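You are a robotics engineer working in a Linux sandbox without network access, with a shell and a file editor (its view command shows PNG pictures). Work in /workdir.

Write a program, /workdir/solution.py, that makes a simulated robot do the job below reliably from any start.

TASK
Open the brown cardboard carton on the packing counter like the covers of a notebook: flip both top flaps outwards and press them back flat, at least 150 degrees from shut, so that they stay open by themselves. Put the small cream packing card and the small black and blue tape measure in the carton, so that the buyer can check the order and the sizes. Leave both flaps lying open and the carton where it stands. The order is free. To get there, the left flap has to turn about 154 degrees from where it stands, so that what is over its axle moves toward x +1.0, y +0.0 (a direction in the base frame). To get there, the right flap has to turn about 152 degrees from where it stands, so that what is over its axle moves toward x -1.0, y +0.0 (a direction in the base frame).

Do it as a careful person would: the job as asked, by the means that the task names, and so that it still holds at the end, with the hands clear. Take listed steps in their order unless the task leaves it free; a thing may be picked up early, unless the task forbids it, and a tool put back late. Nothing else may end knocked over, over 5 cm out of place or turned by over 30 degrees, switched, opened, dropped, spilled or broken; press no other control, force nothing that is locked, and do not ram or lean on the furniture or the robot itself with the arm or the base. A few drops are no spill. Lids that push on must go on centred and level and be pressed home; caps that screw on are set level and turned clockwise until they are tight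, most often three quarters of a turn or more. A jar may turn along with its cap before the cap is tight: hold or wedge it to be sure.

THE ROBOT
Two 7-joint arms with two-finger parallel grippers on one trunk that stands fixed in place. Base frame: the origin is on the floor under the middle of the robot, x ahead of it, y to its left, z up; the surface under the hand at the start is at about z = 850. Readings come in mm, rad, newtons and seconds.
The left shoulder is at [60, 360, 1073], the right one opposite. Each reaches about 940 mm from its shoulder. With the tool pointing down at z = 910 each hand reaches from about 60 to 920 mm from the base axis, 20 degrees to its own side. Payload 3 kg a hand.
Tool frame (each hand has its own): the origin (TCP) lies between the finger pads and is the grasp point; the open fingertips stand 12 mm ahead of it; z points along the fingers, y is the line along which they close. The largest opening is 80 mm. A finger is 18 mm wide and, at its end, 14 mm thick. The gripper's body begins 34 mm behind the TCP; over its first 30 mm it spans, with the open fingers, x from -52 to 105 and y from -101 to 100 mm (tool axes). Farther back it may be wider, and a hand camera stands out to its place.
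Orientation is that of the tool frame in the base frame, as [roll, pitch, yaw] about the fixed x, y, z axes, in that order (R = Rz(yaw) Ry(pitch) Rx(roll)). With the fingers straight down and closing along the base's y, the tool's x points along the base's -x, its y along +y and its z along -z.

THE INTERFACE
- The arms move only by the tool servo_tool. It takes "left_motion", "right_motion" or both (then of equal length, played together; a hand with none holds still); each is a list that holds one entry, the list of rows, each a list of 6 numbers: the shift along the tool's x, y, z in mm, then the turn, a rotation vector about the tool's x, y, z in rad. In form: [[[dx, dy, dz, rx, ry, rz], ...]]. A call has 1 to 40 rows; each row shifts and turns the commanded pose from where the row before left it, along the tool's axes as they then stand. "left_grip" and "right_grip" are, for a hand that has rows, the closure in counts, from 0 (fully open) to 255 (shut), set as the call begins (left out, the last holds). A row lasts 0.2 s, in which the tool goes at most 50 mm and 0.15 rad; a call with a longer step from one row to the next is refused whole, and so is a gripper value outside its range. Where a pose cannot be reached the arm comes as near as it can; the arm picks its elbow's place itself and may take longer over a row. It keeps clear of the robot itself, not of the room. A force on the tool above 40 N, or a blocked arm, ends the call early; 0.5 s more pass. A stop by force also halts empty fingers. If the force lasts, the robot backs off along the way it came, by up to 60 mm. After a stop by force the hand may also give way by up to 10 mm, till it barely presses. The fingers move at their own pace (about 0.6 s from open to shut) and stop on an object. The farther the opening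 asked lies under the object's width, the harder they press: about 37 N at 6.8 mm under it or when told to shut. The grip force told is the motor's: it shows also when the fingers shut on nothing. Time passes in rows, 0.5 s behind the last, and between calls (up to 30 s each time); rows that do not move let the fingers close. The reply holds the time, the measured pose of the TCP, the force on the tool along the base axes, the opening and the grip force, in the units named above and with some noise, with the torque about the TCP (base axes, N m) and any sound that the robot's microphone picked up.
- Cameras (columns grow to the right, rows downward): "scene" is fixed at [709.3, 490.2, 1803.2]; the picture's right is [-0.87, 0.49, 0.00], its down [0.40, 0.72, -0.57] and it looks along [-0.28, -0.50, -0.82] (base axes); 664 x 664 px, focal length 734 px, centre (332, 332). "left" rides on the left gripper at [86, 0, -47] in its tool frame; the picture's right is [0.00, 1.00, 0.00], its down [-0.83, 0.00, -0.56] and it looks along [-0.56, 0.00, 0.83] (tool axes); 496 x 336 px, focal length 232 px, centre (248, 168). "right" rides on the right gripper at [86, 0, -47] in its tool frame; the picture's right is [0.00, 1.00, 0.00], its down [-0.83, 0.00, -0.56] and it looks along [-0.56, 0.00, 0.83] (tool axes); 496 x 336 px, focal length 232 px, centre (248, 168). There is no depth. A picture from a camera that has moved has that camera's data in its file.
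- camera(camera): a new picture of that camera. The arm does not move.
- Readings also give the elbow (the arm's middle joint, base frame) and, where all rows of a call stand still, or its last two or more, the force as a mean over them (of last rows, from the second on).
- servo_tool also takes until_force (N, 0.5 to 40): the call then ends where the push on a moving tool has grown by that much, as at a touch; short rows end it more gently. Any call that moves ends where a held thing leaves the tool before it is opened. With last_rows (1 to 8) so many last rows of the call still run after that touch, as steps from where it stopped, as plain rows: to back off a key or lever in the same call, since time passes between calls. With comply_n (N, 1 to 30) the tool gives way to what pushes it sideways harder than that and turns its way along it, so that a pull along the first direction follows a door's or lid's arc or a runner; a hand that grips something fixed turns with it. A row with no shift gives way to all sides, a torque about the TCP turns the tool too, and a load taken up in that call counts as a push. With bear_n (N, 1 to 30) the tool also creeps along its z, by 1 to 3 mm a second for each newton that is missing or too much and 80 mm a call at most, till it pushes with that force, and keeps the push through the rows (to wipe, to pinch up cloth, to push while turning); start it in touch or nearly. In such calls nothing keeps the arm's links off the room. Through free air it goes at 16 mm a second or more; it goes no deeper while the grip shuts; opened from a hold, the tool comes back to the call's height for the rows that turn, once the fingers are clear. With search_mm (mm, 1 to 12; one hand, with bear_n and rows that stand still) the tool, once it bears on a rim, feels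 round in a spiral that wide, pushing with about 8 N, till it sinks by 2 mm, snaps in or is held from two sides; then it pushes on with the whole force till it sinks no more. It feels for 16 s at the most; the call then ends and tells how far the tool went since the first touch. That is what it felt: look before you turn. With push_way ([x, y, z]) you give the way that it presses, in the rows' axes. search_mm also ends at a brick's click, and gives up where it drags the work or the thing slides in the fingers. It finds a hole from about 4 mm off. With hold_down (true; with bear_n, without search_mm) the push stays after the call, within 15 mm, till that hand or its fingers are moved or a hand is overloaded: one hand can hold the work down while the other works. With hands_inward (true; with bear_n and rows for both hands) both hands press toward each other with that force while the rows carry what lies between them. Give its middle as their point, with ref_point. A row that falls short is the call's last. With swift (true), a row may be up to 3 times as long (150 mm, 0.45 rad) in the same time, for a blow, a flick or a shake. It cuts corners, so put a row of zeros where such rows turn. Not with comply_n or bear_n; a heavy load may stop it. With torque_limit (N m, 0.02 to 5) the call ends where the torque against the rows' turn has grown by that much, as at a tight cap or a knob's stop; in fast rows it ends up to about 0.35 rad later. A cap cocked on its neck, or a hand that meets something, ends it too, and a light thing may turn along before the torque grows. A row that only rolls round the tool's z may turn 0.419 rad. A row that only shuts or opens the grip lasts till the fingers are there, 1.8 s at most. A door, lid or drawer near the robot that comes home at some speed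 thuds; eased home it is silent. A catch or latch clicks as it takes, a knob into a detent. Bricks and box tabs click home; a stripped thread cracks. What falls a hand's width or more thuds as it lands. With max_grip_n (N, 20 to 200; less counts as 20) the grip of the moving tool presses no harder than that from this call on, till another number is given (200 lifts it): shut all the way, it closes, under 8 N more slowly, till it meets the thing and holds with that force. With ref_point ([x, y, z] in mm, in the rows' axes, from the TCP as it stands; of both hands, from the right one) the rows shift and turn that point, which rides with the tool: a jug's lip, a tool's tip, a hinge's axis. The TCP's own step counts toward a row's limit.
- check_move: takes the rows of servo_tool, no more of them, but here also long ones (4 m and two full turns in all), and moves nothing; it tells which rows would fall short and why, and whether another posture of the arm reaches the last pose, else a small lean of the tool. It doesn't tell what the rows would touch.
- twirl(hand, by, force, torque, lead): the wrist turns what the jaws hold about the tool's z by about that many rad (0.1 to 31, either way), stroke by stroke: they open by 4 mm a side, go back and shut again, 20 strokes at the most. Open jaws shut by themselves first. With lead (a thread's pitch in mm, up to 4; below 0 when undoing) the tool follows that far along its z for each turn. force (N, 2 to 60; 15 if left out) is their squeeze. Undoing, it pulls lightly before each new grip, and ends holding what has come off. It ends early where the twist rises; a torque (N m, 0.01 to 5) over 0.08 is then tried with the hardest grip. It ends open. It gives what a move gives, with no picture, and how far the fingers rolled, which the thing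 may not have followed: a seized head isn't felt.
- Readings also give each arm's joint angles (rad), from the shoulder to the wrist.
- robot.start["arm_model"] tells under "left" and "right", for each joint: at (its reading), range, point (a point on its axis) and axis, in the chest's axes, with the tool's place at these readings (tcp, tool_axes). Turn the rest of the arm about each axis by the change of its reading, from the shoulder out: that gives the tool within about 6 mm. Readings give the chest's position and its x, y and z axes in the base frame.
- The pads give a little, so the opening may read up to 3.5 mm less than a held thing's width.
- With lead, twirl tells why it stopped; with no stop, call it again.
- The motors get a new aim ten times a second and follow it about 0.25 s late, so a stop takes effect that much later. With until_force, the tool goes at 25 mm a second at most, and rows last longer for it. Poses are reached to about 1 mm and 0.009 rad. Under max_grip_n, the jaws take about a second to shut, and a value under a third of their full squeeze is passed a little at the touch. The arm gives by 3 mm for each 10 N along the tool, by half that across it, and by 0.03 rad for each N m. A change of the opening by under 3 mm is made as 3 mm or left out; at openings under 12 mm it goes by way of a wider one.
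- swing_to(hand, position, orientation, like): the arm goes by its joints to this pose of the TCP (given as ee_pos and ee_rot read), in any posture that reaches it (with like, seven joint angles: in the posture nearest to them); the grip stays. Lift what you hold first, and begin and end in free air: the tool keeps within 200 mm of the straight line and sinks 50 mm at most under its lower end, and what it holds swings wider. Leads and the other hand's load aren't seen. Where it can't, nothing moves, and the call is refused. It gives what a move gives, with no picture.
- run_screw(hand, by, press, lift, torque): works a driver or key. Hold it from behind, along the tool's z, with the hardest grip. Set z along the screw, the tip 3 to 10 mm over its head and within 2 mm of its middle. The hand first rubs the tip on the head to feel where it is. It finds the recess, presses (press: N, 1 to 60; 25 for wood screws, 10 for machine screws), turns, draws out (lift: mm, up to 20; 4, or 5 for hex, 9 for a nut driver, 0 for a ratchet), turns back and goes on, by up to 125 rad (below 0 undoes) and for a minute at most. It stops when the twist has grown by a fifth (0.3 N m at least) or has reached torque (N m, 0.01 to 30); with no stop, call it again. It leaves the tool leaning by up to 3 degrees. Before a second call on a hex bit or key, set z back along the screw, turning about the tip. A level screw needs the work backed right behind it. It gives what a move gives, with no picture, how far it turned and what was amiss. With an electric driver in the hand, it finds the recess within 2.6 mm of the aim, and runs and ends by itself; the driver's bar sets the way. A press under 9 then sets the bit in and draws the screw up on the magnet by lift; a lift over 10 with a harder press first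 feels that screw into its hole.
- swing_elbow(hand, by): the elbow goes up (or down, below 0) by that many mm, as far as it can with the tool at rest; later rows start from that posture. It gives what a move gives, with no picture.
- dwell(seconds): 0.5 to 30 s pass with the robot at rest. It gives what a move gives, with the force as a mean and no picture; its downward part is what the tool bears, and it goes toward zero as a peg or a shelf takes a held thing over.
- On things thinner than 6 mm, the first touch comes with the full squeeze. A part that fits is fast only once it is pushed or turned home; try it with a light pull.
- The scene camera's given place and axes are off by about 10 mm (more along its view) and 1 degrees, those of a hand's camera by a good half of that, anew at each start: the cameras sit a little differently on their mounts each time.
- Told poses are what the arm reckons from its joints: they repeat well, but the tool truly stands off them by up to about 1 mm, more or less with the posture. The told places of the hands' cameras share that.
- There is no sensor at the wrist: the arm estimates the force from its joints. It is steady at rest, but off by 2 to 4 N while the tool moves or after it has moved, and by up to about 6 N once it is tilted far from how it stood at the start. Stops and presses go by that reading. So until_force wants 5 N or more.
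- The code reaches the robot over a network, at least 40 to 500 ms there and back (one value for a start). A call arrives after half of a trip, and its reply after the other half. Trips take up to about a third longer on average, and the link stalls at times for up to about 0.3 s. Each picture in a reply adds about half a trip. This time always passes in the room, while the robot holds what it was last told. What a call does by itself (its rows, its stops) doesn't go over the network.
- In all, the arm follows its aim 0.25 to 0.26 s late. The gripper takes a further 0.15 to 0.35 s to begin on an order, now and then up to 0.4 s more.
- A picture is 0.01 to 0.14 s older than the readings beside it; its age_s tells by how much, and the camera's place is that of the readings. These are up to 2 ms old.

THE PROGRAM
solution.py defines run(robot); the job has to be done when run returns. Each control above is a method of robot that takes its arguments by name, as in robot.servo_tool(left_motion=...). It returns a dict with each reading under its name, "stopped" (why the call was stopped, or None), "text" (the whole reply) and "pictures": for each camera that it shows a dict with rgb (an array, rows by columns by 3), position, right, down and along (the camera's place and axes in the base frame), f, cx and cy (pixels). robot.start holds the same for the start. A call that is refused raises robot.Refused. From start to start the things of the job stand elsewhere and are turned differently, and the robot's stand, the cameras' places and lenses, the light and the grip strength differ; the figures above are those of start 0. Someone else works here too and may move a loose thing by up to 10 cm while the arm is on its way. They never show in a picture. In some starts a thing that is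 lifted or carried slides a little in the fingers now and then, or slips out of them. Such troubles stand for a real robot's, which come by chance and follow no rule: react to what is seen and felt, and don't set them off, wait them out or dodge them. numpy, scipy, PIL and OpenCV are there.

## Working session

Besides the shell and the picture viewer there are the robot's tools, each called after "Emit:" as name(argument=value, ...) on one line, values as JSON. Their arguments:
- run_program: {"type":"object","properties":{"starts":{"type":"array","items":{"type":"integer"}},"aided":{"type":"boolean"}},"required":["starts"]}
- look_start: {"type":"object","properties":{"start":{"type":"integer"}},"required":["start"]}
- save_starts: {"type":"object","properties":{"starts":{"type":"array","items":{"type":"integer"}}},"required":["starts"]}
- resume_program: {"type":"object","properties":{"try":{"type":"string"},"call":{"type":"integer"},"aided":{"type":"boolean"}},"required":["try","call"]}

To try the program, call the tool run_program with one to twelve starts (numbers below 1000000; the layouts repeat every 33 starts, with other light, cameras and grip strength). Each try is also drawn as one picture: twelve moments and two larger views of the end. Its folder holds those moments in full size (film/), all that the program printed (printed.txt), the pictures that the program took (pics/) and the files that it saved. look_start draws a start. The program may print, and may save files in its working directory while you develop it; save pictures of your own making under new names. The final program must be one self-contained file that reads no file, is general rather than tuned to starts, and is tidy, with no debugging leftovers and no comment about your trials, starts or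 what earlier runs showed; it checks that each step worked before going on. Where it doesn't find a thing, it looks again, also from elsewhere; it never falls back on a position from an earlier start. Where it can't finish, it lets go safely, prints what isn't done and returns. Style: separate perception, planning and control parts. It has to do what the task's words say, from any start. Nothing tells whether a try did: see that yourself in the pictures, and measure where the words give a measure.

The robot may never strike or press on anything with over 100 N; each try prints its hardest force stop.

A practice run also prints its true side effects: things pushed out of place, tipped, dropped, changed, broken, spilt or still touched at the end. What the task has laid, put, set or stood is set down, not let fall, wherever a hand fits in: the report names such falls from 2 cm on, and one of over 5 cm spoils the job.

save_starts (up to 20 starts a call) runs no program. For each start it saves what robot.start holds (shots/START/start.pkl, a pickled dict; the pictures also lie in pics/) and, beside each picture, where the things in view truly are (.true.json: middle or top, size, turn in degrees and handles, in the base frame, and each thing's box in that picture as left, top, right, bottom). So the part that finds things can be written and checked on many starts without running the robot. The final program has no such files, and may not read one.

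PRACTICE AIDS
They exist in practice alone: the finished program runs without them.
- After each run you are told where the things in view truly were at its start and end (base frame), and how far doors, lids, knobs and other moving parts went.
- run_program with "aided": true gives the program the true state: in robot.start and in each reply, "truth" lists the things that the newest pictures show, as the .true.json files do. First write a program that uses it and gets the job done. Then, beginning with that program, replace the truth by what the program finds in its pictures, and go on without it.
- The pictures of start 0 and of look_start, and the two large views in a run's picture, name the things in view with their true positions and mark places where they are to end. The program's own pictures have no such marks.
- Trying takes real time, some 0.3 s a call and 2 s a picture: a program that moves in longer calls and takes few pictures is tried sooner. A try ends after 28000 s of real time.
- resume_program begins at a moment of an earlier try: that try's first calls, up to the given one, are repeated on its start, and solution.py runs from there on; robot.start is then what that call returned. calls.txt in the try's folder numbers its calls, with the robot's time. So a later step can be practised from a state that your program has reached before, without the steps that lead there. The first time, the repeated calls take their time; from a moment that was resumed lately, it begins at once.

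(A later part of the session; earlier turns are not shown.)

```bash
cd /workdir/dev/src; cat 00_head.py 10_view.py
```

```text
"""Open the carton and put the tape measure and the packing card in it.

The order of work is: the flap away from the tape measure, the tape measure, the other flap (which
might have covered it), the card. A flap is hooked with the shut fingers and swung over. The card is
slid part way over the counter's edge, scooped up by its faces and let down on the lower finger.

Units are mm, rad and N, in the robot's base frame unless said otherwise.
"""
import copy
import itertools
from collections import Counter
from contextlib import contextmanager
from dataclasses import dataclass, replace
from functools import partial
from typing import NamedTuple

import cv2
import numpy as np
from scipy import ndimage
from scipy.optimize import least_squares
from scipy.spatial import cKDTree
from scipy.spatial.transform import Rotation

deg = np.radians
AHEAD, LEFT, UP = np.eye(3)
HANDS = ("left", "right")

# The counter and the things of the job.
TOP = 850.0
HANDLE_DEPTH, HANDLE_TOP = 40.0, TOP - 48   # the cupboard handles below the counter's edge
HALF_WIDTH, HALF_LENGTH = 118.5, 185.0      # the carton, across and along its hinges
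RIM, HINGE, SHIRTS = TOP + 89, TOP + 91, TOP + 79
SHIRTS_HALF_WIDTH, SHIRTS_HALF_LENGTH = 108.0, 138.0
FLAP_WIDTH, FLAP_HALF_LENGTH, BOARD = 114.0, 183.0, 3.0
FLAP_FLAT = deg(166)                        # where a flap is left
FLAP_OPEN = deg(157)                        # the 150 degrees asked for, and a margin for measuring
CARD_LENGTH, CARD_WIDTH = 127.0, 76.0
TAPE_LENGTH, TAPE_THICKNESS, TAPE_HEIGHT = 72.0, 32.0, 67.0

# The hand, in its tool frame.
SHUT, WIDE = 0.0, 80.0
TIP, FINGER_HALF_WIDTH = 12.0, 9.0
CAMERA_PLACE = np.array([86.0, 0.0, -47.0])
CAMERA_PITCH = deg(34.3)
CAMERA_AXES = np.array([[0.0, -np.cos(CAMERA_PITCH), -np.sin(CAMERA_PITCH)],
                        [1.0, 0.0, 0.0],
                        [0.0, -np.sin(CAMERA_PITCH), np.cos(CAMERA_PITCH)]])
PADS = (np.array([9.0, 0.0, -2.6]) - CAMERA_PLACE) @ CAMERA_AXES    # their middle as the camera sees it, in its axes


class Setback(Exception):
    """A step did not work out; the job takes stock and goes on from what it then sees."""


class Lost(Setback):
    """The fingers hold nothing."""


# ======================================================================================
# Geometry
# ======================================================================================

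def unit(vector):
    return vector / np.linalg.norm(vector, axis=-1, keepdims=True)


def heading(yaw):
    return np.array([np.cos(yaw), np.sin(yaw), 0.0])


def folded(yaw):
    """The same line's direction, within a quarter turn of 0."""
    return (yaw + np.pi / 2) % np.pi - np.pi / 2


def turn(rotation_vector):
    return Rotation.from_rotvec(rotation_vector).as_matrix()


def frame(z, x):
    """The axes whose z is given and whose x is as near to the given one as it can be."""
    z = unit(z)
    x = unit(x - z * (x @ z))
    return np.column_stack([x, np.cross(z, x), z])


def at_height(point, z):
    return np.array([point[0], point[1], z])


def rectangle(middle, half_a, half_b):
    return np.array([middle + i * half_a + j * half_b for i, j in ((-1, -1), (1, -1), (1, 1), (-1, 1))])


def patch(corners, pitch=10.0):
    """A grid of points on a parallelogram."""
    side_a, side_b = corners[1] - corners[0], corners[3] - corners[0]
    a, b = (np.linspace(0, 1, int(np.linalg.norm(side) / pitch) + 2) for side in (side_a, side_b))
    return (corners[0] + a[:, None, None] * side_a + b[None, :, None] * side_b).reshape(-1, 3)


class Pose(NamedTuple):
    position: np.ndarray
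    axes: np.ndarray

    def shifted(self, shift):
        return Pose(self.position + shift, self.axes)

    def carried(self, thing, goal):
        """This pose, moved along with a thing that goes to its goal."""
        rotation = turn((goal.yaw - thing.yaw) * UP)
        return Pose(goal.middle + rotation @ (self.position - thing.middle), rotation @ self.axes)

    def local(self, points):
        return (points - self.position) @ self.axes

    def turn_to(self, other):
        """The rotation vector, in this pose's axes, that leads to the other's axes."""
        return Rotation.from_matrix(self.axes.T @ other.axes).as_rotvec()

    def distance(self, other):
        """A measure in mm of both shift and turn."""
        return np.linalg.norm(other.position - self.position) + 100 * np.linalg.norm(self.turn_to(other))


def in_steps(path, step, angle):
    """The poses that divide a path into steps no longer than these, without its first."""
    poses = []
    for a, b in zip(path, path[1:]):
        shift, twist = b.position - a.position, a.turn_to(b)
        count = int(max(np.linalg.norm(shift) / step, np.linalg.norm(twist) / angle)) + 1
        poses += [Pose(a.position + shift * part, a.axes @ turn(twist * part))
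                  for part in np.arange(1, count + 1) / count]
    return poses


@dataclass(frozen=True)
class Carton:
    """Flap `side` (+1 or -1) has its hinge at side * HALF_WIDTH along `across`."""
    x: float
    y: float
    yaw: float
    plus_angle: float
    minus_angle: float

    @property
    def middle(self):
        return self.point(0, 0, TOP)

    @property
    def across(self):
        return heading(self.yaw)

    @property
    def along(self):
        return heading(self.yaw + np.pi / 2)

    def point(self, across, along, z):
        return np.array([self.x, self.y, z]) + across * self.across + along * self.along

    def local(self, points):
        """Coordinates across and along, from the middle."""
        return (points - self.middle) @ np.column_stack([self.across, self.along])

    def angle(self, side):
        return self.plus_angle if side > 0 else self.minus_angle

    def with_angle(self, side, angle):
        return replace(self, **{"plus_angle" if side > 0 else "minus_angle": angle})

    def flap(self, side):
        half = FLAP_WIDTH / 2 * (UP * np.sin(self.angle(side)) - side * self.across * np.cos(self.angle(side)))
        return rectangle(self.point(side * HALF_WIDTH, 0, HINGE) + half, half, FLAP_HALF_LENGTH * self.along)

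    def holds(self, thing):
        """Whether a thing lies within the walls, and not on a flap."""
        across, along = self.local(thing.middle)
        return abs(across) < HALF_WIDTH and abs(along) < HALF_LENGTH and self.angle(across) > deg(60)

    def outline(self, z):
        return rectangle(self.point(0, 0, z), HALF_WIDTH * self.across, HALF_LENGTH * self.along)

    def hulls(self):
        return [np.concatenate([self.outline(TOP), self.outline(HINGE)]), self.flap(1), self.flap(-1)]

    def may_hide(self, point, eye):
        """False if both lie beyond the same end or side of the carton."""
        extent, both = self.local(np.concatenate(self.hulls())), self.local(np.array([point, eye]))
        return not np.any((both > extent.max(0)).all(0) | (both < extent.min(0)).all(0))

    def points(self):
        foot, rim = self.outline(TOP), self.outline(RIM)
        faces = [np.array([foot[i - 1], foot[i], rim[i], rim[i - 1]]) for i in range(4)]
        faces += [self.flap(side) + BOARD / 2 * UP for side in (-1, 1)]
        return np.concatenate([patch(face, 12.0) for face in faces])


@dataclass(frozen=True)
class Card:
    """It lies flat at height `level`; `yaw` is the direction of its short sides."""
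    x: float
    y: float
    yaw: float
    level: float

    @property
    def middle(self):
        return np.array([self.x, self.y, self.level + 0.5])

    def hull(self):
        return rectangle(self.middle, CARD_WIDTH / 2 * heading(self.yaw), CARD_LENGTH / 2 * heading(self.yaw + np.pi / 2))

    def gaps(self, points):
        """How far the points are from the card's outline, seen from above; below 0 within it."""
        local = (points - self.middle) @ np.column_stack([heading(self.yaw), heading(self.yaw + np.pi / 2)])
        return np.max(np.abs(local) - np.array([CARD_WIDTH, CARD_LENGTH]) / 2, axis=1)


@dataclass(frozen=True)
class Tape:
    """The D-shaped case stands on its flat base or lies on a side; `yaw` is the direction of its length."""
    x: float
    y: float
    yaw: float
    level: float
    upright: bool

    @property
    def middle(self):
        return np.array([self.x, self.y, self.level + (TAPE_HEIGHT if self.upright else TAPE_THICKNESS) / 2])

    def hull(self):
        circle = np.array([heading(angle) for angle in np.arange(16) * np.pi / 8])
        case = np.concatenate([circle[:9], [(-1, -1, 0), (1, -1, 0)]]) * [TAPE_LENGTH / 2 - 1, TAPE_HEIGHT / 2, 0]
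        half = np.concatenate([case + (TAPE_THICKNESS / 2 - 1) * UP, 24 * circle[::2] + (TAPE_THICKNESS / 2 + 1.5) * UP])
        sideways = heading(self.yaw + np.pi / 2)
        axes = np.array([heading(self.yaw), *((UP, sideways) if self.upright else (sideways, UP))])
        return self.middle + np.concatenate([half, half * [1, 1, -1]]) @ axes


@dataclass
class Scene:
    """What is known of the room."""
    edge: float
    wall: float
    carton: Carton
    shoulders: dict
    unseen: set                     # the things whose place is None or a guess, till they are seen again
    clutter: np.ndarray = None      # points in the other things that stand on the counter
    marks: np.ndarray = None        # points where the counter is not bare
    card: Card = None
    tape: Tape = None

    def known(self, name):
        return None if name in self.unseen else getattr(self, name)

    def guess(self, name, thing):
        setattr(self, name, thing)
        self.unseen.add(name)

    def packed(self, name):
        return name not in self.unseen and self.carton.holds(getattr(self, name))


# ======================================================================================
# Perception
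# ======================================================================================

def sample(image, pixels):
    """The image's values at a two-dimensional array of pixels; 0 outside of it."""
    return cv2.remap(image, pixels.astype(np.float32), None, cv2.INTER_LINEAR)


def ramp(value, low, high):
    return np.clip((value - low) / (high - low), 0.0, 1.0).astype(np.float32)


class Lens(NamedTuple):
    """How a hand camera differs from its data: a shift and a turn in its axes, and its colour cast."""
    mount: np.ndarray = np.zeros(6)
    tint: np.ndarray = np.ones(3)


class View:
    """A hand camera's picture, with its colours scaled so that the counter's white is (1, 1, 1)."""

    def __init__(self, picture, hand, opening, lens):
        self.rgb = cv2.GaussianBlur(np.asarray(picture["rgb"], np.float32), (0, 0), 0.7)
        self.hand, self.opening, self.focal = hand, opening, float(picture["f"])
        self.middle = np.array([picture["cx"], picture["cy"]]) - 0.5
        told_axes = np.column_stack([picture[name] for name in ("right", "down", "along")])
        self.told = Pose(np.array(picture["position"], float), Rotation.from_matrix(told_axes).as_matrix())
        self.clear = self._clear_of_fingers(opening)
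        self.pale = self.rgb[(self.rgb.min(2) > np.maximum(0.7 * self.rgb.max(2), 70)) & (self.clear > 0)]
        self.white = np.percentile(self.pale.max(1), 60) if len(self.pale) > 3000 else 220.0
        self.mount(lens.mount)
        self.balance(lens.tint)

    def mount(self, mount):
        self.position = self.told.position + self.told.axes @ mount[:3]
        self.axes = self.told.axes @ turn(mount[3:])

    def balance(self, tint):
        self.colour = (self.rgb / (self.white * tint)).astype(np.float32)

    def _clear_of_fingers(self, opening):
        """1 where the picture shows the room, 0 where it may show the hand's own fingers."""
        clear = np.ones(self.rgb.shape[:2], np.float32)
        for side in (-1, 1):
            corners = np.array([(x, side * (opening / 2 + y), z) for x in (-16, 16)
                                for y, z in ((-8, 17), (22, 17), (-8, -16), (40, -34), (-2, -34))])
            local = (corners - CAMERA_PLACE) @ CAMERA_AXES
            pixels = self.middle + self.focal * local[:, :2] / local[:, 2:]
            cv2.fillConvexPoly(clear, cv2.convexHull(pixels.astype(np.int32)), 0.0)
        return clear

    def without(self, hulls):
        """The same view, with what these convex bodies cover left out."""
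        view = copy.copy(self)
        view.clear = self.clear.copy()
        for hull in hulls:
            pixels = np.clip(self.project(hull), -1e4, 1e4).astype(np.int32)
            cv2.fillConvexPoly(view.clear, cv2.convexHull(pixels), 0.0)
        return view

    def project(self, points):
        local = (points - self.position) @ self.axes
        return self.middle + self.focal * local[..., :2] / np.maximum(local[..., 2:], 1.0)

    def rays(self, pixels):
        flat = (pixels - self.middle) / self.focal
        return np.concatenate([flat, np.ones_like(flat[..., :1])], axis=-1) @ self.axes.T

    def on_level(self, pixels, z):
        rays = self.rays(pixels)
        return self.position + rays * (z - self.position[2]) / np.minimum(rays[..., 2:], -0.05)

    def pixels_per_mm(self, point):
        return self.focal / np.linalg.norm(point - self.position)


def colour_cast(views):
    pale = np.concatenate([view.pale[view.pale.max(1) > 0.8 * view.white] for view in views])
    pale = pale[pale.max(1) < 250]
    if len(pale) < 1000:
        return np.ones(3)
    tint = np.median(pale / pale.max(1, keepdims=True), axis=0)
    return tint / tint.max()


def shared_features(views):
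    """For each pair of views: both, and the pixels at which they show the same features."""
    sift = cv2.SIFT_create(contrastThreshold=0.015)
    features = []
    for view in views:
        keys, descriptors = sift.detectAndCompute(view.rgb.mean(2).astype(np.uint8), view.clear.astype(np.uint8))
        if len(keys) > 1:
            features.append((view, np.array([key.pt for key in keys]) - 0.25, descriptors))
    pairs = []
    for (view_a, pixels_a, marks_a), (view_b, pixels_b, marks_b) in itertools.combinations(features, 2):
        matches = cv2.BFMatcher().knnMatch(marks_a, marks_b, k=2)
        good = np.array([(a.queryIdx, a.trainIdx) for a, b in matches if a.distance < 0.75 * b.distance])
        if len(good) and np.linalg.norm(view_a.position - view_b.position) > 40:
            pairs.append((view_a, view_b, pixels_a[good[:, 0]], pixels_b[good[:, 1]]))
    return pairs


def find_pads(views):
    """The pixel amid the dark pads of the shut fingers, which stay put while the room changes; or None."""
    brightest = np.max([view.rgb.mean(2) / view.white for view in views], axis=0)
    dark = ndimage.binary_opening((brightest < 0.5) & (views[0].clear == 0), iterations=5)
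    expected = views[0].project(views[0].told.position + views[0].told.axes @ PADS)
    pixel = np.array(ndimage.center_of_mass(dark)[::-1]) if dark.any() else None
    return pixel if pixel is not None and np.linalg.norm(pixel - expected) < 40 else None


def calibrate(views):
    """Find both hands' lenses, and apply them to the views.

    The rays of shared features have to meet, and the finger pads have to show where they are.
    """
    pairs = shared_features(views)
    shut = [[view for view in views if view.hand == hand and view.opening < 2] for hand in HANDS]
    pads = [(some[0], pixel) for some in shut if len(some) > 2 and (pixel := find_pads(some)) is not None]
    spread = np.array([5.0] * 3 + [deg(0.5)] * 3)

    def mounts(scaled):
        return dict(zip(HANDS, scaled.reshape(2, 6) * spread))

    def misses(scaled):
        for view in views:
            view.mount(mounts(scaled)[view.hand])
        result = [0.5 * scaled]
        for view, pixel in pads:
            result.append(np.tile(0.2 * (view.project(view.told.position + view.told.axes @ PADS) - pixel), 40))
        for a, b, pixels_a, pixels_b in pairs:
            rays_a, rays_b, base = a.rays(pixels_a), b.rays(pixels_b), b.position - a.position
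            plane_a, plane_b = np.cross(base, rays_a), np.cross(base, rays_b)
            slope = np.hypot(np.linalg.norm(plane_a @ b.axes[:, :2], axis=1),
                             np.linalg.norm(plane_b @ a.axes[:, :2], axis=1))
            result.append(a.focal * np.sum(plane_a * rays_b, axis=1) / slope)
        return np.concatenate(result)

    scaled = np.zeros(12)
    for tolerance in (3.0, 1.0, 0.4):
        scaled = least_squares(misses, scaled, loss="cauchy", f_scale=tolerance).x
    lenses = {hand: Lens(mount, colour_cast([view for view in views if view.hand == hand]))
              for hand, mount in mounts(scaled).items()}
    for view in views:
        view.mount(lenses[view.hand].mount)
        view.balance(lenses[view.hand].tint)
    return lenses
```

```bash
cd /workdir/dev/src; cat 11_things.py 12_room.py
```

```text
def warmth(view):
    """High on cardboard and on the card; linear in the colours, so that blur does not shift its edges."""
    return view.colour[..., 1] - view.colour[..., 2]


def pale_warmth(view):
    """High on the card; lower on a floor of the same hue."""
    return warmth(view) * ramp(view.colour[..., 1], 0.35, 0.7)


def cardboard(view):
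    red, green, blue = np.moveaxis(view.colour, 2, 0)
    return ramp((red - blue) / (red + 0.12), 0.12, 0.5) * ramp((green - blue) / (red + 0.12), 0.02, 0.1)


def cream(view):
    red, green, blue = np.moveaxis(view.colour, 2, 0)
    yellow = ramp((green - blue) / (green + 0.05), 0.015, 0.06) * ramp(blue / (red + 0.01), 0.55, 0.7)
    return cv2.morphologyEx(yellow * ramp(green, 0.35, 0.55), cv2.MORPH_CLOSE, np.ones((5, 5)))


def black_or_blue(view):
    red, _, blue = np.moveaxis(view.colour, 2, 0)
    return ramp(red, 0.7, 0.2) * ramp((red - blue) / (red + 0.12), 0.35, 0.15)


def blueness(view):
    red, _, blue = np.moveaxis(view.colour, 2, 0)
    return ramp((blue - red) / (blue + 0.1), 0.15, 0.35)


def silhouette(view, hull):
    """Points along the outline of a convex body, as weights on its corners, and the outline's normals there."""
    pixels = view.project(hull)
    ring = cv2.convexHull(pixels.astype(np.float32), returnPoints=False)[:, 0]
    corners, weights, normals = np.eye(len(hull)), [], []
    for i, j in zip(ring, np.roll(ring, -1)):
        fewest = np.sqrt(np.linalg.norm(hull[j] - hull[i]))
        count = int(np.clip(np.linalg.norm(pixels[j] - pixels[i]) / 8, fewest, 3 * fewest))
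        part = (np.arange(count)[:, None] + 0.5) / count
        weights.append((1 - part) * corners[i] + part * corners[j])
        normals.append(np.tile(unit(pixels[j] - pixels[i] + 1e-9)[::-1] * [1, -1], (count, 1)))
    return np.concatenate(weights), np.concatenate(normals)


def across_outline(view, image, points, normals, steps):
    """The image at these steps (in pixels) out from each point of an outline, and which points are in view."""
    lines = view.project(points)[:, None] + normals[:, None] * steps[:, None]
    return sample(image, lines), sample(view.clear, lines).min(1) > 0.99


def stands_out(views, images, hull, margin, shifts=np.zeros((1, 3))):
    """For each shift of a body: by how much the images are higher just inside of its outline than just outside."""
    total, count = 0.0, 10
    for view, image in zip(views, images):
        weights, normals = silhouette(view, hull)
        steps = np.array([-1, 1]) * max(margin * view.pixels_per_mm(hull.mean(0)), 2.0)
        points = (weights @ hull + shifts[:, None]).reshape(-1, 3)
        values, seen = across_outline(view, image, points, np.tile(normals, (len(shifts), 1)), steps)
        total = total + ((values[:, 0] - values[:, 1]) * seen).reshape(len(shifts), -1).sum(1)
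        count = count + seen.reshape(len(shifts), -1).sum(1)
    return total / count


def edge_offsets(view, image, points, normals, reach):
    """How far out from each point the image falls off, whether it does, and whether the point is in view."""
    reach = np.ceil(max(reach * view.pixels_per_mm(points.mean(0)), 2.0))
    steps = np.arange(-reach - 2, reach + 2.1, 0.5)
    profile, seen = across_outline(view, image, points, normals, steps)
    fall = profile[:, :-8] - profile[:, 8:]
    best = np.argmax(fall * (1 - 0.2 * np.abs(steps[4:-4]) / reach), axis=1)
    window = profile[np.arange(len(points))[:, None], best[:, None] + np.arange(9)]
    drops = np.maximum(window[:, :-1] - window[:, 1:], 0) + 1e-6
    offsets = steps[best] + drops @ (np.arange(8) + 0.5) * 0.5 / drops.sum(1)
    return offsets, seen & (window[:, 0] - window[:, -1] > np.maximum(0.35 * window[:, 0], 0.03)), seen


def fit_outline(views, images, guess, spreads, hulls_of, reaches):
    """Change the fields of `guess` that `spreads` names, till its outline lies on the images' edges.

    Gives the result and the share of its outline in view that lies on an edge.
    """
    first, spread = np.array([getattr(guess, name) for name in spreads]), np.array(list(spreads.values()))

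    def model(scaled):
        return replace(guess, **dict(zip(spreads, first + scaled * spread)))

    def misses(scaled, targets):
        hulls = hulls_of(model(scaled))
        return np.concatenate([scaled] + [np.sum((view.project(weights @ hulls[part]) - pixels) * normals, axis=1)
                                          for view, part, weights, pixels, normals in targets])

    scaled = np.zeros(len(spreads))
    for reach in reaches:
        targets, in_view = [], 0
        for (view, image), (part, hull) in itertools.product(zip(views, images), enumerate(hulls_of(model(scaled)))):
            weights, normals = silhouette(view, hull)
            offsets, found, seen = edge_offsets(view, image, weights @ hull, normals, reach)
            pixels = view.project(weights @ hull) + offsets[:, None] * normals
            targets.append((view, part, weights[found], pixels[found], normals[found]))
            in_view += seen.sum()
        scaled = least_squares(misses, scaled, args=(targets,), loss="cauchy", f_scale=reach / 5).x
    tolerance = max(1.5, 3.0 * max(view.pixels_per_mm(hulls_of(guess)[0].mean(0)) for view in views))
    return model(scaled), np.sum(np.abs(misses(scaled, targets)[len(spreads):]) < tolerance) / max(in_view, 30)


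def level_grid(low, high, pitch, z):
    x, y = np.meshgrid(np.arange(low[0], high[0], pitch), np.arange(low[1], high[1], pitch), indexing="ij")
    return np.stack([x, y, np.full(x.shape, z)], axis=-1)


def blobs(views, images, low, high, z, least_width):
    """The patches that the images agree on at a height, each as x, y, short side, long side, yaw of the short side."""
    pitch = 3.0
    grid = level_grid(low, high, pitch, z)
    total, count = 0.0, 0.0
    for view, image in zip(views, images):
        pixels = view.project(grid)
        seen = sample(view.clear, pixels) > 0.99
        total, count = total + sample(image, pixels) * seen, count + seen
    mask = ndimage.binary_closing(total > 0.55 * np.maximum(count, 1), iterations=3)
    labels, number = ndimage.label(ndimage.binary_opening(mask, iterations=int(least_width / pitch / 2)))
    result = []
    for label in range(1, number + 1):
        (x, y), (a, b), angle = cv2.minAreaRect(grid[labels == label][:, :2].astype(np.float32))
        result.append((x, y, min(a, b), max(a, b), folded(deg(angle) + (np.pi / 2 if a > b else 0))))
    return result


def best_fit(fits, least_support):
    thing, support = max(fits, key=lambda fit: fit[1], default=(None, 0.0))
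    return thing if support > least_support else None


def brown_share(views, face):
    """How much of what the views show of a face looks like cardboard."""
    brown, seen = 3.0, 3.0
    for view in views:
        pixels = view.project(patch(face, 30.0)[None])
        clear = sample(view.clear, pixels)
        brown, seen = brown + np.sum(clear * (sample(cardboard(view), pixels) > 0.3)), seen + clear.sum()
    return brown / seen


def fit_carton(views, guess):
    """One view cannot tell the flaps' angles well, so it leaves them as they are."""
    images, spreads = [warmth(view) for view in views], {"x": 30, "y": 30, "yaw": 0.2}
    if len(views) > 1:
        spreads.update(plus_angle=0.3, minus_angle=0.3)
        for side in (-1, 1):
            angles = np.append(guess.angle(side), deg(np.arange(0, 171, 5)))
            flaps = [guess.with_angle(side, angle).flap(side) for angle in angles]
            scores = np.concatenate([stands_out(views, images, flap, 8.0) for flap in flaps])
            if scores.max() > max(1.3 * scores[0], 0.08):
                guess = guess.with_angle(side, angles[scores.argmax()])
    carton, support = fit_outline(views, images, guess, spreads, lambda carton: carton.hulls()[1:], (16, 8, 4, 4))
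    return carton, support * min(0.6, *(brown_share(views, carton.flap(side)) for side in (-1, 1))) / 0.6


def brown_patches(views):
    patches = blobs(views, [cardboard(view) for view in views], (100, -700), (1150, 800), HINGE + 8, 40)
    return sorted((patch for patch in patches if patch[3] > 250), key=lambda patch: -patch[2] * patch[3])


def find_carton(views, last=None):
    """The carton with its flaps' angles: near where it was last seen, or else wherever it stands."""
    carton = best_fit([fit_carton(views, last)], 0.55) if last else None
    if carton or len(views) < 2:
        return carton
    guesses = []
    for x, y, _, _, yaw in brown_patches(views):
        yaws = (last.yaw, last.yaw + folded(yaw - last.yaw)) if last else (yaw,)
        shifts = np.arange(-1.5, 1.6, 0.25) * FLAP_WIDTH if last else (0,)
        guesses += [Carton(*(np.array([x, y]) + shift * heading(yaw)[:2]), yaw, 0.2, 0.2)
                    for yaw, shift in itertools.product(yaws, shifts)]
    return best_fit([fit_carton(views, guess) for guess in guesses], 0.55)


def places(views, scene):
    """Where a loose thing may lie, as views, corners and height: in or on the carton, and on the counter."""
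    middle = scene.carton.middle[:2]
    around = [view.without(scene.carton.hulls()) for view in views]
    return [(views, middle - 300, middle + 300, SHIRTS), (around, (scene.edge, -900), (scene.wall, 900), TOP)]


def fit_card(views, guess):
    images = [cv2.morphologyEx(pale_warmth(view), cv2.MORPH_CLOSE, np.ones((5, 5))) for view in views]
    spreads = {"x": 30, "y": 30, "yaw": 0.3}
    card, support = fit_outline(views, images, guess, spreads, lambda card: [card.hull()], (18, 9, 4, 4))
    return replace(card, yaw=folded(card.yaw)), support


def search_card(views, scene):
    images = [cream(view) for view in views]
    for some, low, high, level in places(views, scene):
        for x, y, short, long, yaw in blobs(some, images, low, high, level, 25):
            guess = Card(x, y, yaw, level)
            if 70 < long < 170 and short < 110 and (level == SHIRTS) == scene.carton.holds(guess):
                yield fit_card(some, guess)


def find_card(views, scene, last=None):
    """The card: near where it is expected, or else wherever it lies, even if glare hides it in most of the views."""
    return (last and best_fit([fit_card(views, last)], 0.6)
            or best_fit(search_card(views, scene), 0.5)
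            or best_fit([fit for view in views for fit in search_card([view], scene)], 0.65))


def fit_tape(views, images, guess):
    return fit_outline(views, images, guess, {"x": 30, "y": 30, "yaw": 0.5}, lambda tape: [tape.hull()], (8, 5, 4, 4))


def shows_blue(views, tape):
    points = tape.middle + (tape.hull() - tape.middle) * np.linspace(0.1, 1, 10)[:, None, None]
    return max(sample(blueness(view), view.project(points)).mean() for view in views) > 0.02


def best_outline(views, images, seed):
    """The place near a seed, and the yaw, at which the tape measure's outline stands out the most."""
    shifts = level_grid((-30, -30), (31, 31), 5.0, 0.0).reshape(-1, 3)
    tapes = [replace(seed, yaw=yaw) for yaw in deg(np.arange(0, 180 if seed.upright else 360, 15))]
    scores = np.array([stands_out(views, images, tape.hull(), 5.0, shifts) for tape in tapes])
    tape, shift = np.unravel_index(scores.argmax(), scores.shape)
    return replace(tapes[tape], x=seed.x + shifts[shift, 0], y=seed.y + shifts[shift, 1])


def find_tape(views, scene, last=None):
    """The tape measure: near where it is expected, or else wherever it stands or lies."""
    images, found = [black_or_blue(view) for view in views], []
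    solid = [ramp(image, 0.1, 0.7) for image in images]

    def showing(tape, masked):
        return [part if scene.carton.may_hide(tape.middle, view.position) else view for view, part in zip(views, masked)]

    for masked, low, high, level in places(views, scene):
        seeds = []
        for upright in (True, False):
            patches = blobs(masked, solid, low, high, Tape(0, 0, 0, level, upright).middle[2], 15)
            seeds += [Tape(x, y, yaw, level, upright) for x, y, _, long, yaw in patches if 35 < long < 130]
        seeds = [seed for seed in seeds if shows_blue(masked, seed)]
        if last and last.level == level:
            if tape := best_fit([fit_tape(showing(last, masked), images, last)], 0.8):
                return tape
            seeds += [replace(last, upright=upright) for upright in (True, False)]
        for seed in seeds:
            some = showing(seed, masked)
            tape, support = fit_tape(some, images, best_outline(some, images, seed))
            found.append((tape, support * stands_out(some, images, tape.hull(), 4.0)[0]))
    return best_fit(found, 0.22)


FINDERS = {"carton": lambda views, scene, last: find_carton(views, last), "tape": find_tape, "card": find_card}


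def find_counter(views):
    """The x of the counter's front edge and of the wall behind it, or None."""
    pitch = 2.0
    grid = level_grid((150, -650), (1250, 500), pitch, TOP)
    steps, ridges = [], []
    for view in views:
        pixels = view.project(grid)
        seen = ndimage.minimum_filter1d(sample(view.clear, pixels), 15, axis=0) > 0.99
        level = np.log(sample(view.colour.mean(2), pixels) + 0.1)
        step = ndimage.gaussian_filter1d(level, 1.0, axis=0, order=1)
        ridge = ndimage.gaussian_filter1d(level, 2.0, axis=0, order=2)
        steps.append(np.where(seen, np.clip(step, -0.03, 0.03), np.nan))
        ridges.append(np.where(seen, np.clip(ridge, -0.004, 0.004), np.nan))
    x = grid[:, 0, 0]

    def profile(images):
        stack = np.concatenate(images, axis=1)
        return np.nansum(stack, axis=1) / (np.isfinite(stack).sum(1) + 100)

    front = profile(steps) * (x < 650)
    if front.max() < 0.008:
        return None
    near = np.abs(x - x[front.argmax()]) <= 3 * pitch
    edge = np.average(x[near], weights=np.maximum(front[near] - 0.5 * front.max(), 0))
    return edge, x[np.argmax(profile(ridges) * (x > edge + 400))]


def agreement(views, images, grid):
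    """How well the fine detail of the images matches at each point of a level grid."""
    total, own, count = 0.0, 0.0, 0.0
    for view, image in zip(views, images):
        pixels = view.project(grid)
        seen = cv2.blur(sample(view.clear, pixels), (9, 9)) > 0.99
        detail = sample(image, pixels)
        detail -= cv2.blur(detail, (7, 7))
        detail *= (seen / np.sqrt(cv2.blur((detail ** 2).sum(2), (7, 7)) + 0.02 ** 2))[..., None]
        total, own, count = total + detail, own + (detail ** 2).sum(2), count + seen
    shared = cv2.blur((total ** 2).sum(2) - own, (7, 7)) / np.maximum(count * (count - 1), 1)
    return np.where(count >= 3, shared - 0.6 / np.maximum(count, 1), 0).astype(np.float32)


def find_clutter(views, edge, wall):
    """Points on what stands on the counter: where the views agree, and most see nothing better along their rays."""
    pitch, low = 3.0, np.array([edge + 10, -750])
    floor = np.array([(x, y, TOP) for x in (edge - 250, edge + 4) for y in (-250, 250)])
    views = [view.without([floor + (view.position[1] + y) * LEFT for y in (-450, 0, 450)]) for view in views]
    grids = [level_grid(low, (wall - 20, 800), pitch, z) for z in TOP + np.arange(0, 250, 8.0)]
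    images = [np.log(view.colour + 0.15) @ np.array([[0.33, 0.7], [0.33, 0], [0.33, -0.7]], np.float32) for view in views]
    scores = [agreement(views, images, grid) for grid in grids]
    points = np.concatenate([grid[score > 0.2] for grid, score in zip(grids, scores)])
    values = np.concatenate([score[score > 0.2] for score in scores])
    votes = np.zeros(len(points))
    for view in views:
        rows, columns = view.clear.shape
        pixels = np.mgrid[:columns:2, :rows:2].T
        best = np.max([sample(score, (view.on_level(pixels, grid[0, 0, 2])[..., 1::-1] - low[::-1]) / pitch)
                       for grid, score in zip(grids, scores)], axis=0)
        at = (view.project(points) / 2).T[::-1]
        rival = ndimage.map_coordinates(best * view.clear[::2, ::2], at, order=1)
        votes += (rival > 0) * np.where(values > 0.85 * rival, 1.0, -2.0)
    points = points[(votes > 0) & (points[:, 2] > TOP + 10)]
    return points[cKDTree(points).query_ball_point(points, 14.0, return_length=True) >= 18]


def find_marks(views, edge, wall):
    """Points where most views show detail on the plain counter, as on things too low to count as clutter."""
    grid, count, marked = level_grid((edge + 14, -800), (wall - 20, 800), 3.0, TOP + 2), 0, 0
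    for view in views:
        pixels = view.project(grid)
        seen = cv2.blur(sample(view.clear, pixels), (7, 7)) > 0.99
        slope = ndimage.gaussian_gradient_magnitude(np.log(sample(view.colour.mean(2), pixels) + 0.1), 1.0)
        count, marked = count + seen, marked + (seen & (slope > 0.025))
    return grid[::2, ::2][(marked > 0.65 * np.maximum(count, 2))[::2, ::2]]


def foreign(points, scene):
    """The points that belong to none of the things of the job."""
    other = np.any(np.abs(scene.carton.local(points)) > np.array([HALF_WIDTH, HALF_LENGTH]) + 22, axis=1)
    if scene.tape:
        other &= np.linalg.norm((points - scene.tape.middle)[:, :2], axis=1) > 52
    if scene.card:
        other &= scene.card.gaps(points) > 10
    return points[other]


def columns_under(points):
    tops = {}
    for x, y, z in points:
        cell = (round(x / 12) * 12, round(y / 12) * 12)
        tops[cell] = max(z, tops.get(cell, TOP))
    return np.array([(x, y, z) for (x, y), top in tops.items() for z in np.arange(top, TOP, -25)]).reshape(-1, 3)
```

```bash
cd /workdir/dev/src; cat 20_plan.py
```

```text
# ======================================================================================
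# Planning
# ======================================================================================

WRIST_REACH = (205.0, 715.0)    # how near to its shoulder, and how far from it, an arm takes its wrist
WRIST_BEHIND, WRIST_ASIDE = 210.0, 88.0     # of the TCP and of the tool's axis
HOOK_LEAN, SWING_LEAN = deg(20), deg(45)    # of the fingers, as they hook a flap and as they swing it
OVERHANG = 31.0                 # of the card, over the counter's edge
SCOOP_SKEWS = deg([30, 40, 46, 50, -30, -40, -46])
SCOOP_TILT, LAY_TILT = deg(35), deg(60)
SCOOP_DEPTH, HELD_DEPTH = 12.0, 8.0     # of the TCP beyond the card's edge: aimed at, and once it is gripped
SCOOP_OFFSET = 26.0             # of the TCP from the card's middle, toward the wrist


class Plan(NamedTuple):
    """Legs of poses for one hand. The first leg is the one pose where it waits, clear of everything."""
    hand: str
    legs: list
    opening: float
    cost: float
    room: float
    goal: object = None

    @property
    def start(self):
        return self.legs[0][0]

    @property
    def path(self):
        return [pose for leg in self.legs for pose in leg]


def leaning(way, lean):
    """Tool axes with the camera toward `way` and the fingers pointing down and, by `lean`, that way too."""
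    return frame(way * np.sin(lean) - UP * np.cos(lean), way)


def tool_pose(point, axes, tool_point):
    """The pose that puts this point of the tool at that point of the room."""
    return Pose(point - axes @ np.array(tool_point, float), axes)


def camera_pose(position, target, yaw):
    """The pose from which the hand's camera looks at a spot of the counter, the picture's top toward `yaw`."""
    position = np.array(position, float)
    along = unit(at_height(target, TOP) - position)
    return tool_pose(position, frame(along, np.cross(-heading(yaw), along)) @ CAMERA_AXES.T, CAMERA_PLACE)


def watch_poses(x, y):
    """Where the hands wait, out of each other's way, and see a carton that stands at x, y."""
    return {hand: camera_pose((min(x - 130, 480), y + side * 370, 1340), (x + 30, y + side * 60), deg(180 - side * 55))
            for hand, side in zip(HANDS, (1, -1))}


def first_poses():
    return {"left": camera_pose((400, 170, 1340), (600, 140), np.pi),
            "right": camera_pose((400, -360, 1330), (560, -290), np.pi)}


def survey_poses(x, y, number):
    """Pairs of poses that show the whole counter round a carton at x, y; each number gives other ones."""
    shift = number * np.array([-20.0, 45.0 * (-1) ** number, -10.0])
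    table = (((530, 110, 120, 150, 155), (530, -430, 40, -370, 210)),
             ((540, 380, 120, 260, 205), (540, -150, 110, -170, 165)),
             ((380, 330, 60, 260, 175), (380, -170, 60, -120, 195)))
    return [{hand: camera_pose(np.array([place_x, y + place_y, 1325]) + shift, (x + aim_x, y + aim_y), deg(yaw))
             for hand, (place_x, place_y, aim_x, aim_y, yaw) in zip(HANDS, row)} for row in table] + [watch_poses(x, y)]


def spot_pose(spot, middle_y, number):
    """A pose for the hand on its side that shows a spot amid the picture; each number gives another one."""
    place = np.array([np.clip(spot[0], 400, 520), spot[1], 1290]) + 80 * heading(number * deg(120))
    return {"left" if spot[1] > middle_y else "right": camera_pose(place, spot, np.pi)}


def hand_boxes(opening):
    """The hand as boxes in its tool frame, each as its low and its high corner: the body, and the fingers."""
    body = [((-20, -100, -100), (20, 100, -34)), ((-32, -60, -110), (32, 60, -65)),
            ((-54, -17, -89), (-20, 17, -53)), ((20, -10, -90), (76, 10, -62)), ((76, -15, -85), (113, 15, -45)),
            ((-78, 12, -168), (-12, 78, -102)), ((-45, -45, -160), (45, 45, -100)), ((-55, -55, -310), (55, 55, -160))]
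    finger = np.array([((-9, 0, -6), (9, 15, TIP)), ((-9, 3, -14), (9, 21, -6)), ((-11, 8, -34), (11, 26, -14))])
    finger = finger + [0, opening / 2, 0]
    return np.array(body, float), np.concatenate([finger, np.sort(finger * [1, -1, 1], axis=1)])


def obstacles(scene, carton=True, tape=True):
    parts = [scene.clutter]
    if carton:
        parts.append(scene.carton.points())
    if tape and scene.known("tape"):
        parts.append(scene.tape.hull())
    return np.concatenate(parts)


def clearance(scene, points, path, opening, load=None):
    """The least distance along a path, up to 40 mm, of the hand and its load from the points and the furniture."""
    body, fingers = hand_boxes(opening)
    boxes = np.concatenate([body, fingers] + ([[(load.min(0), load.max(0))]] if load is not None else []))
    corners = np.concatenate([list(itertools.product(*box.T)) for box in body])
    least = 40.0
    for pose in path[:1] + in_steps(path, 25.0, 0.2):
        local = pose.local(points)
        local = local[np.all((local > boxes[:, 0].min(0) - least) & (local < boxes[:, 1].max(0) + least), axis=1)]
        gaps = np.maximum(boxes[:, :1] - local, local - boxes[:, 1:])
        distances = np.linalg.norm(np.maximum(gaps, 0), axis=2) + np.minimum(gaps.max(2), 0)
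        x, _, z = (pose.position + corners @ pose.axes.T).T
        counter = np.maximum(scene.edge - x, z - TOP)
        handles = np.maximum(scene.edge - HANDLE_DEPTH - x, z - HANDLE_TOP)
        least = min(distances.min(initial=least), counter.min(), handles.min(), scene.wall - x.max())
        if least < 0:
            break
    return least


def arch(start, goal, least_height, long_way):
    """The way from one pose to another that crosses at this height at least, turning the short or the long way."""
    begin, end = (at_height(pose.position, max(pose.position[2], least_height)) for pose in (start, goal))
    twist = start.turn_to(goal)
    roll = -np.sign(twist[2]) * 2 * np.pi * long_way * UP
    return [Pose(begin + part * (end - begin), start.axes @ turn(part * twist) @ turn(part * roll))
            for part in np.linspace(0, 1, 5)] + [goal]


def routes(scene, start, goal, opening, load=None):
    """The lowest ways to a pose that clear whatever lies between."""
    if start.distance(goal) < 40:
        yield [goal]
        return
    points = obstacles(scene)
    needed = min(25.0, *(clearance(scene, points, [pose], opening, load) - 2 for pose in (start, goal)))
    for long_way in (False, True):
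        for rise in (0, 40, 90, 150, 220, 300):
            route = arch(start, goal, min(start.position[2], goal.position[2]) + rise, long_way)
            if clearance(scene, points, [start] + route, opening, load) >= needed:
                yield route
                break


def wrist_distance(pose, shoulder):
    x, y, z = pose.local(shoulder)
    return np.hypot(z + WRIST_BEHIND, np.hypot(x, y) - WRIST_ASIDE)


def twist_from_rest(pose, shoulder):
    """About how far the last joint stands from the middle of its range, for a tool that points down."""
    x, y, _ = pose.position - shoulder
    twist = np.arctan2(-pose.axes[1, 0], -pose.axes[0, 0]) - np.arctan2(y, x) - np.pi / 4
    return abs((twist + np.pi) % (2 * np.pi) - np.pi)


def price(scene, plan):
    """A plan's own cost, raised for an arm near the end of its reach and for little room."""
    if plan.room <= 0:
        return np.inf
    reach = [wrist_distance(pose, scene.shoulders[plan.hand]) for pose in plan.path]
    beyond = max(WRIST_REACH[0] - min(reach), max(reach) - WRIST_REACH[1])
    strain = 1.5 * max(0, beyond + 40) + 20 * max(0, beyond)
    return plan.cost + strain + 3 * max(0, 20 - plan.room) + 30 * max(0, 6 - plan.room)


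def best_price(scene, plans):
    return min([3000.0] + [price(scene, plan) for plan in plans])


def ranked(scene, plans, hands_at):
    """The plans that leave room for the hand, the most promising first."""
    return sorted((plan for plan in plans if plan.room > 0),
                  key=lambda plan: price(scene, plan) + 0.05 * hands_at[plan.hand].distance(plan.start))


def flap_legs(carton, side, offset):
    """Wait above a flap's free edge, dip beside it, hook under it, swing it over, press it flat, and leave.

    The poses are those of the shut fingertips' leading edge, out from the hinge and up. Once the flap
    is hooked, that edge keeps to the flap's own circle till the flap is steep enough to slide on it.
    """
    way, angle = side * carton.across, max(carton.angle(side), deg(1))

    def pose(out, up, lean):
        point = carton.point(side * HALF_WIDTH, offset, HINGE + up) + out * way
        return tool_pose(point, leaning(way, lean), (FINGER_HALF_WIDTH, 0, TIP))

    def polar(radius, bearing):
        return np.array([-radius * np.cos(bearing), radius * np.sin(bearing)])

    if angle < deg(30):
        out, underside = polar(FLAP_WIDTH, angle) - [0, BOARD / 2]
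        heel = 2 * FINGER_HALF_WIDTH * np.sin(HOOK_LEAN)
        beside_flap = carton.angle(-side) < deg(30)
        up = max(underside - 8, BOARD / 2 + heel) if beside_flap else SHIRTS - HINGE + heel
        dip, hook = (out - 9, up), (out + (underside - up) * np.tan(HOOK_LEAN) + 3, up)
    else:
        dip, hook = polar(FLAP_WIDTH + 8, angle - deg(20)), polar(80, angle - deg(20))
    radius, first = np.hypot(*hook), np.arctan2(hook[1], -hook[0])
    turned = np.array([part for part in (3, 6, 10, 15, 20, 26, *range(35, 170, 12)) if first + deg(part) < deg(153)])
    radii = np.minimum(radius, np.interp(turned, (0, 10, 25, 45, 90), (radius, radius - 0.5, radius - 4, radius - 12, 80)))
    leans = np.interp(turned, (0, 30), (HOOK_LEAN, SWING_LEAN))
    swing = [pose(*polar(r, first + deg(part)), lean) for r, part, lean in zip(radii, turned, leans)]
    down, flat = pose(*dip, HOOK_LEAN), pose(75, 29, SWING_LEAN)
    return [[pose(dip[0], dip[1] + 125, deg(30))], [down.shifted(35 * UP)], [down], [pose(*hook, HOOK_LEAN)],
            swing, [flat], [flat.shifted(90 * UP)]]


def flap_plans(scene, side):
    points = obstacles(scene, carton=False)
    for offset in (0, -35, 35, -70, 70, -105, 105):
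        legs = flap_legs(scene.carton, side, offset)
        room = clearance(scene, points, [pose for leg in legs for pose in leg], SHUT)
        for hand in HANDS:
            yield Plan(hand, legs, SHUT, 0.3 * abs(offset) + 30 * twist_from_rest(legs[0][0], scene.shoulders[hand]), room)


def tape_grasps(scene):
    """Wait above the tape measure, and come down with the fingers on both sides of it."""
    tape, points = scene.tape, obstacles(scene, tape=False)
    if tape.upright:
        grips = [(0, TAPE_THICKNESS, height, 2.0 * (height - 46)) for height in (46, 52, 58, 63)] + [(1, TAPE_LENGTH, 41, 90)]
    else:
        grips = [(0, TAPE_HEIGHT, 17, 0), (1, TAPE_LENGTH, 17, 40)]
    for (quarter, width, height, cost), half, lean in itertools.product(grips, (0, 1), deg([0, 20, -20, 35, 50])):
        axes = leaning(heading(tape.yaw + quarter * np.pi / 2 + half * np.pi), lean)
        grasp, opening = Pose(at_height(tape.middle, tape.level + height), axes), min(WIDE, width + 22)
        legs = [[grasp.shifted(-75 * axes[:, 2])], [grasp]]
        room = clearance(scene, points, [legs[0][0], grasp], opening)
        for hand in HANDS:
            yield Plan(hand, legs, opening, cost + 60 * abs(lean) + 15 * twist_from_rest(grasp, scene.shoulders[hand]), room)


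def tape_places(scene, pick, tape):
    """Stand the tape measure on the shirts in a corner of the carton, where it does not hinder what is left to do."""
    carton, points, grasp = scene.carton, obstacles(scene), pick.legs[1][0]
    for side, end in itertools.product((-1, 1), (-1, 1)):
        if carton.angle(side) < deg(120):
            continue
        plans = []
        for quarter in range(4):
            depth = (TAPE_THICKNESS if tape.upright else TAPE_HEIGHT, TAPE_LENGTH)[quarter % 2]
            x, y, _ = carton.point(side * 56, end * (SHIRTS_HALF_LENGTH - 18 - depth / 2), 0)
            goal = replace(tape, x=x, y=y, yaw=carton.yaw + quarter * np.pi / 2, level=SHIRTS)
            down = grasp.carried(tape, goal)
            legs = [[down.shifted(45 * UP)], [down], [down.shifted(-70 * down.axes[:, 2])]]
            cost = 0.2 * grasp.distance(down) + 15 * twist_from_rest(down, scene.shoulders[pick.hand])
            room = clearance(scene, points, [legs[0][0], down], pick.opening)
            plans.append(Plan(pick.hand, legs, pick.opening, cost, room, goal))
        after = replace(scene, tape=plans[1].goal, unseen=set())
        extra = 200 * (scene.packed("card") and scene.card.gaps(after.tape.hull()).min() < 10)
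        if carton.angle(-side) < FLAP_OPEN:
            extra += best_price(after, flap_plans(after, -side))
        yield from (plan._replace(cost=plan.cost + extra) for plan in plans)


def tape_picks(scene):
    """The grasps, each dearer by what it then costs its hand to put the tape measure in."""
    grasps, lifted = list(tape_grasps(scene)), replace(scene, unseen=scene.unseen | {"tape"})
    for hand in HANDS:
        own = [grasp for grasp in grasps if grasp.hand == hand]
        extra = best_price(lifted, tape_places(lifted, min(own, key=partial(price, scene)), scene.tape))
        yield from (grasp._replace(cost=grasp.cost + extra) for grasp in own)


def flaps_before_tape(scene, sides):
    """Which of these flaps to open before the tape measure is taken, and in what order.

    An open flap may cover it on the counter; in the carton it may be in the way of opening the other.
    """
    def total(order):
        state, cost = scene, 0.0
        for side in order:
            cost += best_price(state, flap_plans(state, side))
            state = replace(state, carton=state.carton.with_angle(side, FLAP_FLAT))
            cost += max(0, 180 - np.linalg.norm((patch(state.carton.flap(side)) - scene.tape.middle)[:, :2], axis=1).min())
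        return cost + best_price(state, tape_picks(state))

    return min((order for count in range(len(sides) // 2, 3) for order in itertools.permutations(sides, count)), key=total)


def card_track(scene, goal):
    """The places through which to slide the card to its goal, and the room that it has on that way."""
    card, points = scene.card, np.concatenate([obstacles(scene), scene.marks])
    points = points[(points[:, 2] < TOP + 40) & (card.gaps(points) > 4) & (card.gaps(points) < 400)]

    def room(track):
        return min(replace(b, x=x, y=y).gaps(points).min(initial=30.0) for a, b in zip([card] + track, track)
                   for x, y in np.linspace((a.x, a.y), (b.x, b.y), 12)[1:])

    halfway = (card.x + goal.x) / 2
    tracks = [[goal], [replace(goal, x=card.x), goal], [replace(goal, x=halfway, y=card.y), goal]]
    return max(((track, room(track)) for track in tracks), key=lambda way: min(way[1], 12))


def card_strokes(scene, goal, hand):
    """Press on the far part of the card with both open fingers, and draw it toward its goal."""
    card, points = scene.card, obstacles(scene)
    goal = replace(goal, yaw=card.yaw + np.clip(goal.yaw - card.yaw, -deg(45), deg(45)))
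    if abs(card.yaw) > deg(12):
        goal = replace(goal, x=max(goal.x, scene.edge + 55))
    track, _ = card_track(scene, goal)
    for lean, back in itertools.product(deg([30, 15, 0, -15]), (24, 10)):
        way, edge = heading(card.yaw), (-np.sign(lean) * FINGER_HALF_WIDTH, 0, TIP)
        touch = tool_pose(card.middle + back * way + 4 * UP, leaning(-way, lean), edge)
        slide = [touch.carried(card, place) for place in track]
        legs = [[touch.shifted(100 * UP)], [touch], slide, [slide[-1].shifted(100 * UP)]]
        room = clearance(scene, points, [legs[0][0], touch] + slide, WIDE)
        yield Plan(hand, legs, WIDE, 60 * abs(lean - deg(30)) + 2 * (24 - back), room, goal)


def card_grip(yaw, skew, tilt):
    """Tool axes for a card that slopes down by `tilt` toward `yaw`; also its directions down the slope and along it."""
    along = heading(yaw + np.pi / 2)
    slope = turn(tilt * along)
    axes = slope @ frame(heading(yaw + skew), heading(yaw + skew + np.sign(skew) * np.pi / 2))
    return axes, slope @ heading(yaw), along


def card_scoops(scene, card, hands=HANDS):
    """Bring the lower finger under the card's overhang, lift it a little, and (once gripped) take it over the counter.

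    The hand comes from the side where there is no room for it between the counter and the shoulder.
    """
    points, inward = obstacles(scene), heading(card.yaw)
    for skew, (rise, far) in itertools.product(SCOOP_SKEWS, ((90, 100), (150, 70))):
        axes, slope, along = card_grip(card.yaw, skew, SCOOP_TILT)
        aside = -np.sign(skew) * along
        rim = card.middle - CARD_WIDTH / 2 * inward + SCOOP_OFFSET * aside
        touch = Pose(rim + WIDE / 2 * np.cross(slope, along) + SCOOP_DEPTH * slope, axes)
        under, back = touch.shifted(-7 * UP), 15 * aside - 34 * inward
        legs = [[under.shifted(back + 70 * UP + 15 * aside)], [under.shifted(back), under], [touch.shifted(14 * UP)],
                [touch.shifted(z * UP + x * inward) for z, x in ((30, 6), (rise - 20, 30), (rise, far))]]
        room = min(clearance(scene, points, legs[0] + legs[1] + legs[2], WIDE),
                   clearance(scene, points, legs[2] + legs[3], SHUT, held_card(skew)))
        for hand in hands:
            yield Plan(hand, legs, WIDE, 200 * (hand == "left") + 20 * (skew < 0) + 0.3 * rise, room, (card, skew))


def card_stations(scene):
    """Places along the counter's edge to which the card can be slid, and from which it can be scooped up."""
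    for shift in np.arange(-216, 217, 18):
        goal = Card(scene.edge + CARD_WIDTH / 2 - OVERHANG, scene.card.y + shift, 0.0, TOP)
        _, room = card_track(scene, goal)
        for plan in card_scoops(scene, goal) if room > -15 else ():
            yield plan._replace(cost=plan.cost + 0.2 * abs(shift) + 3 * max(0, 15 - room) + 30 * max(0, 3 - room))


def held_card(skew):
    """Where the card's corners are in the tool frame, once it is scooped up."""
    axes, slope, along = card_grip(0.0, skew, 0.0)
    middle = (CARD_WIDTH / 2 - HELD_DEPTH) * slope + np.sign(skew) * SCOOP_OFFSET * along
    return rectangle(middle, CARD_WIDTH / 2 * slope, CARD_LENGTH / 2 * along) @ axes


def card_places(scene, hand, skew):
    """Stand the card's far edge on the shirts; once the fingers are open, let it down and draw them out."""
    carton, points = scene.carton, obstacles(scene)
    for yaw, across, along in itertools.product(deg(np.arange(0, 360, 15)), (0, -25, 25), (0, -35, 35, -65, 65)):
        goal = Card(*carton.point(across, along, 0)[:2], carton.yaw + yaw, SHIRTS)
        margin = np.min([SHIRTS_HALF_WIDTH, SHIRTS_HALF_LENGTH] - np.abs(carton.local(goal.hull())))
        apart = np.linalg.norm((patch(goal.hull())[:, None] - scene.tape.hull())[..., :2], axis=2).min() if scene.tape else 40
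        if margin < 10 or apart < 20:
            continue
        axes, slope, sideways = card_grip(goal.yaw, skew, LAY_TILT)
        foot = goal.middle + CARD_WIDTH / 2 * heading(goal.yaw) - np.sign(skew) * SCOOP_OFFSET * sideways
        down = Pose(foot - (CARD_WIDTH - HELD_DEPTH) * slope, axes)
        low = down.shifted(-11 * UP - 5 * heading(goal.yaw))
        out = low.shifted(-24 * heading(goal.yaw))
        legs = [[down.shifted(70 * UP)], [down], [low, out], [out.shifted(110 * UP)]]
        room = clearance(scene, points, [legs[0][0], down, low, out, legs[3][0]], WIDE)
        pointing = np.arctan2(axes[1, 2], axes[0, 2])
        cost = 80 * abs(pointing - deg(35 if hand == "right" else -35)) + 2 * max(0, 30 - margin) + 2 * max(0, 40 - apart)
        yield Plan(hand, legs, WIDE, cost, room, replace(goal, yaw=folded(goal.yaw)))
```

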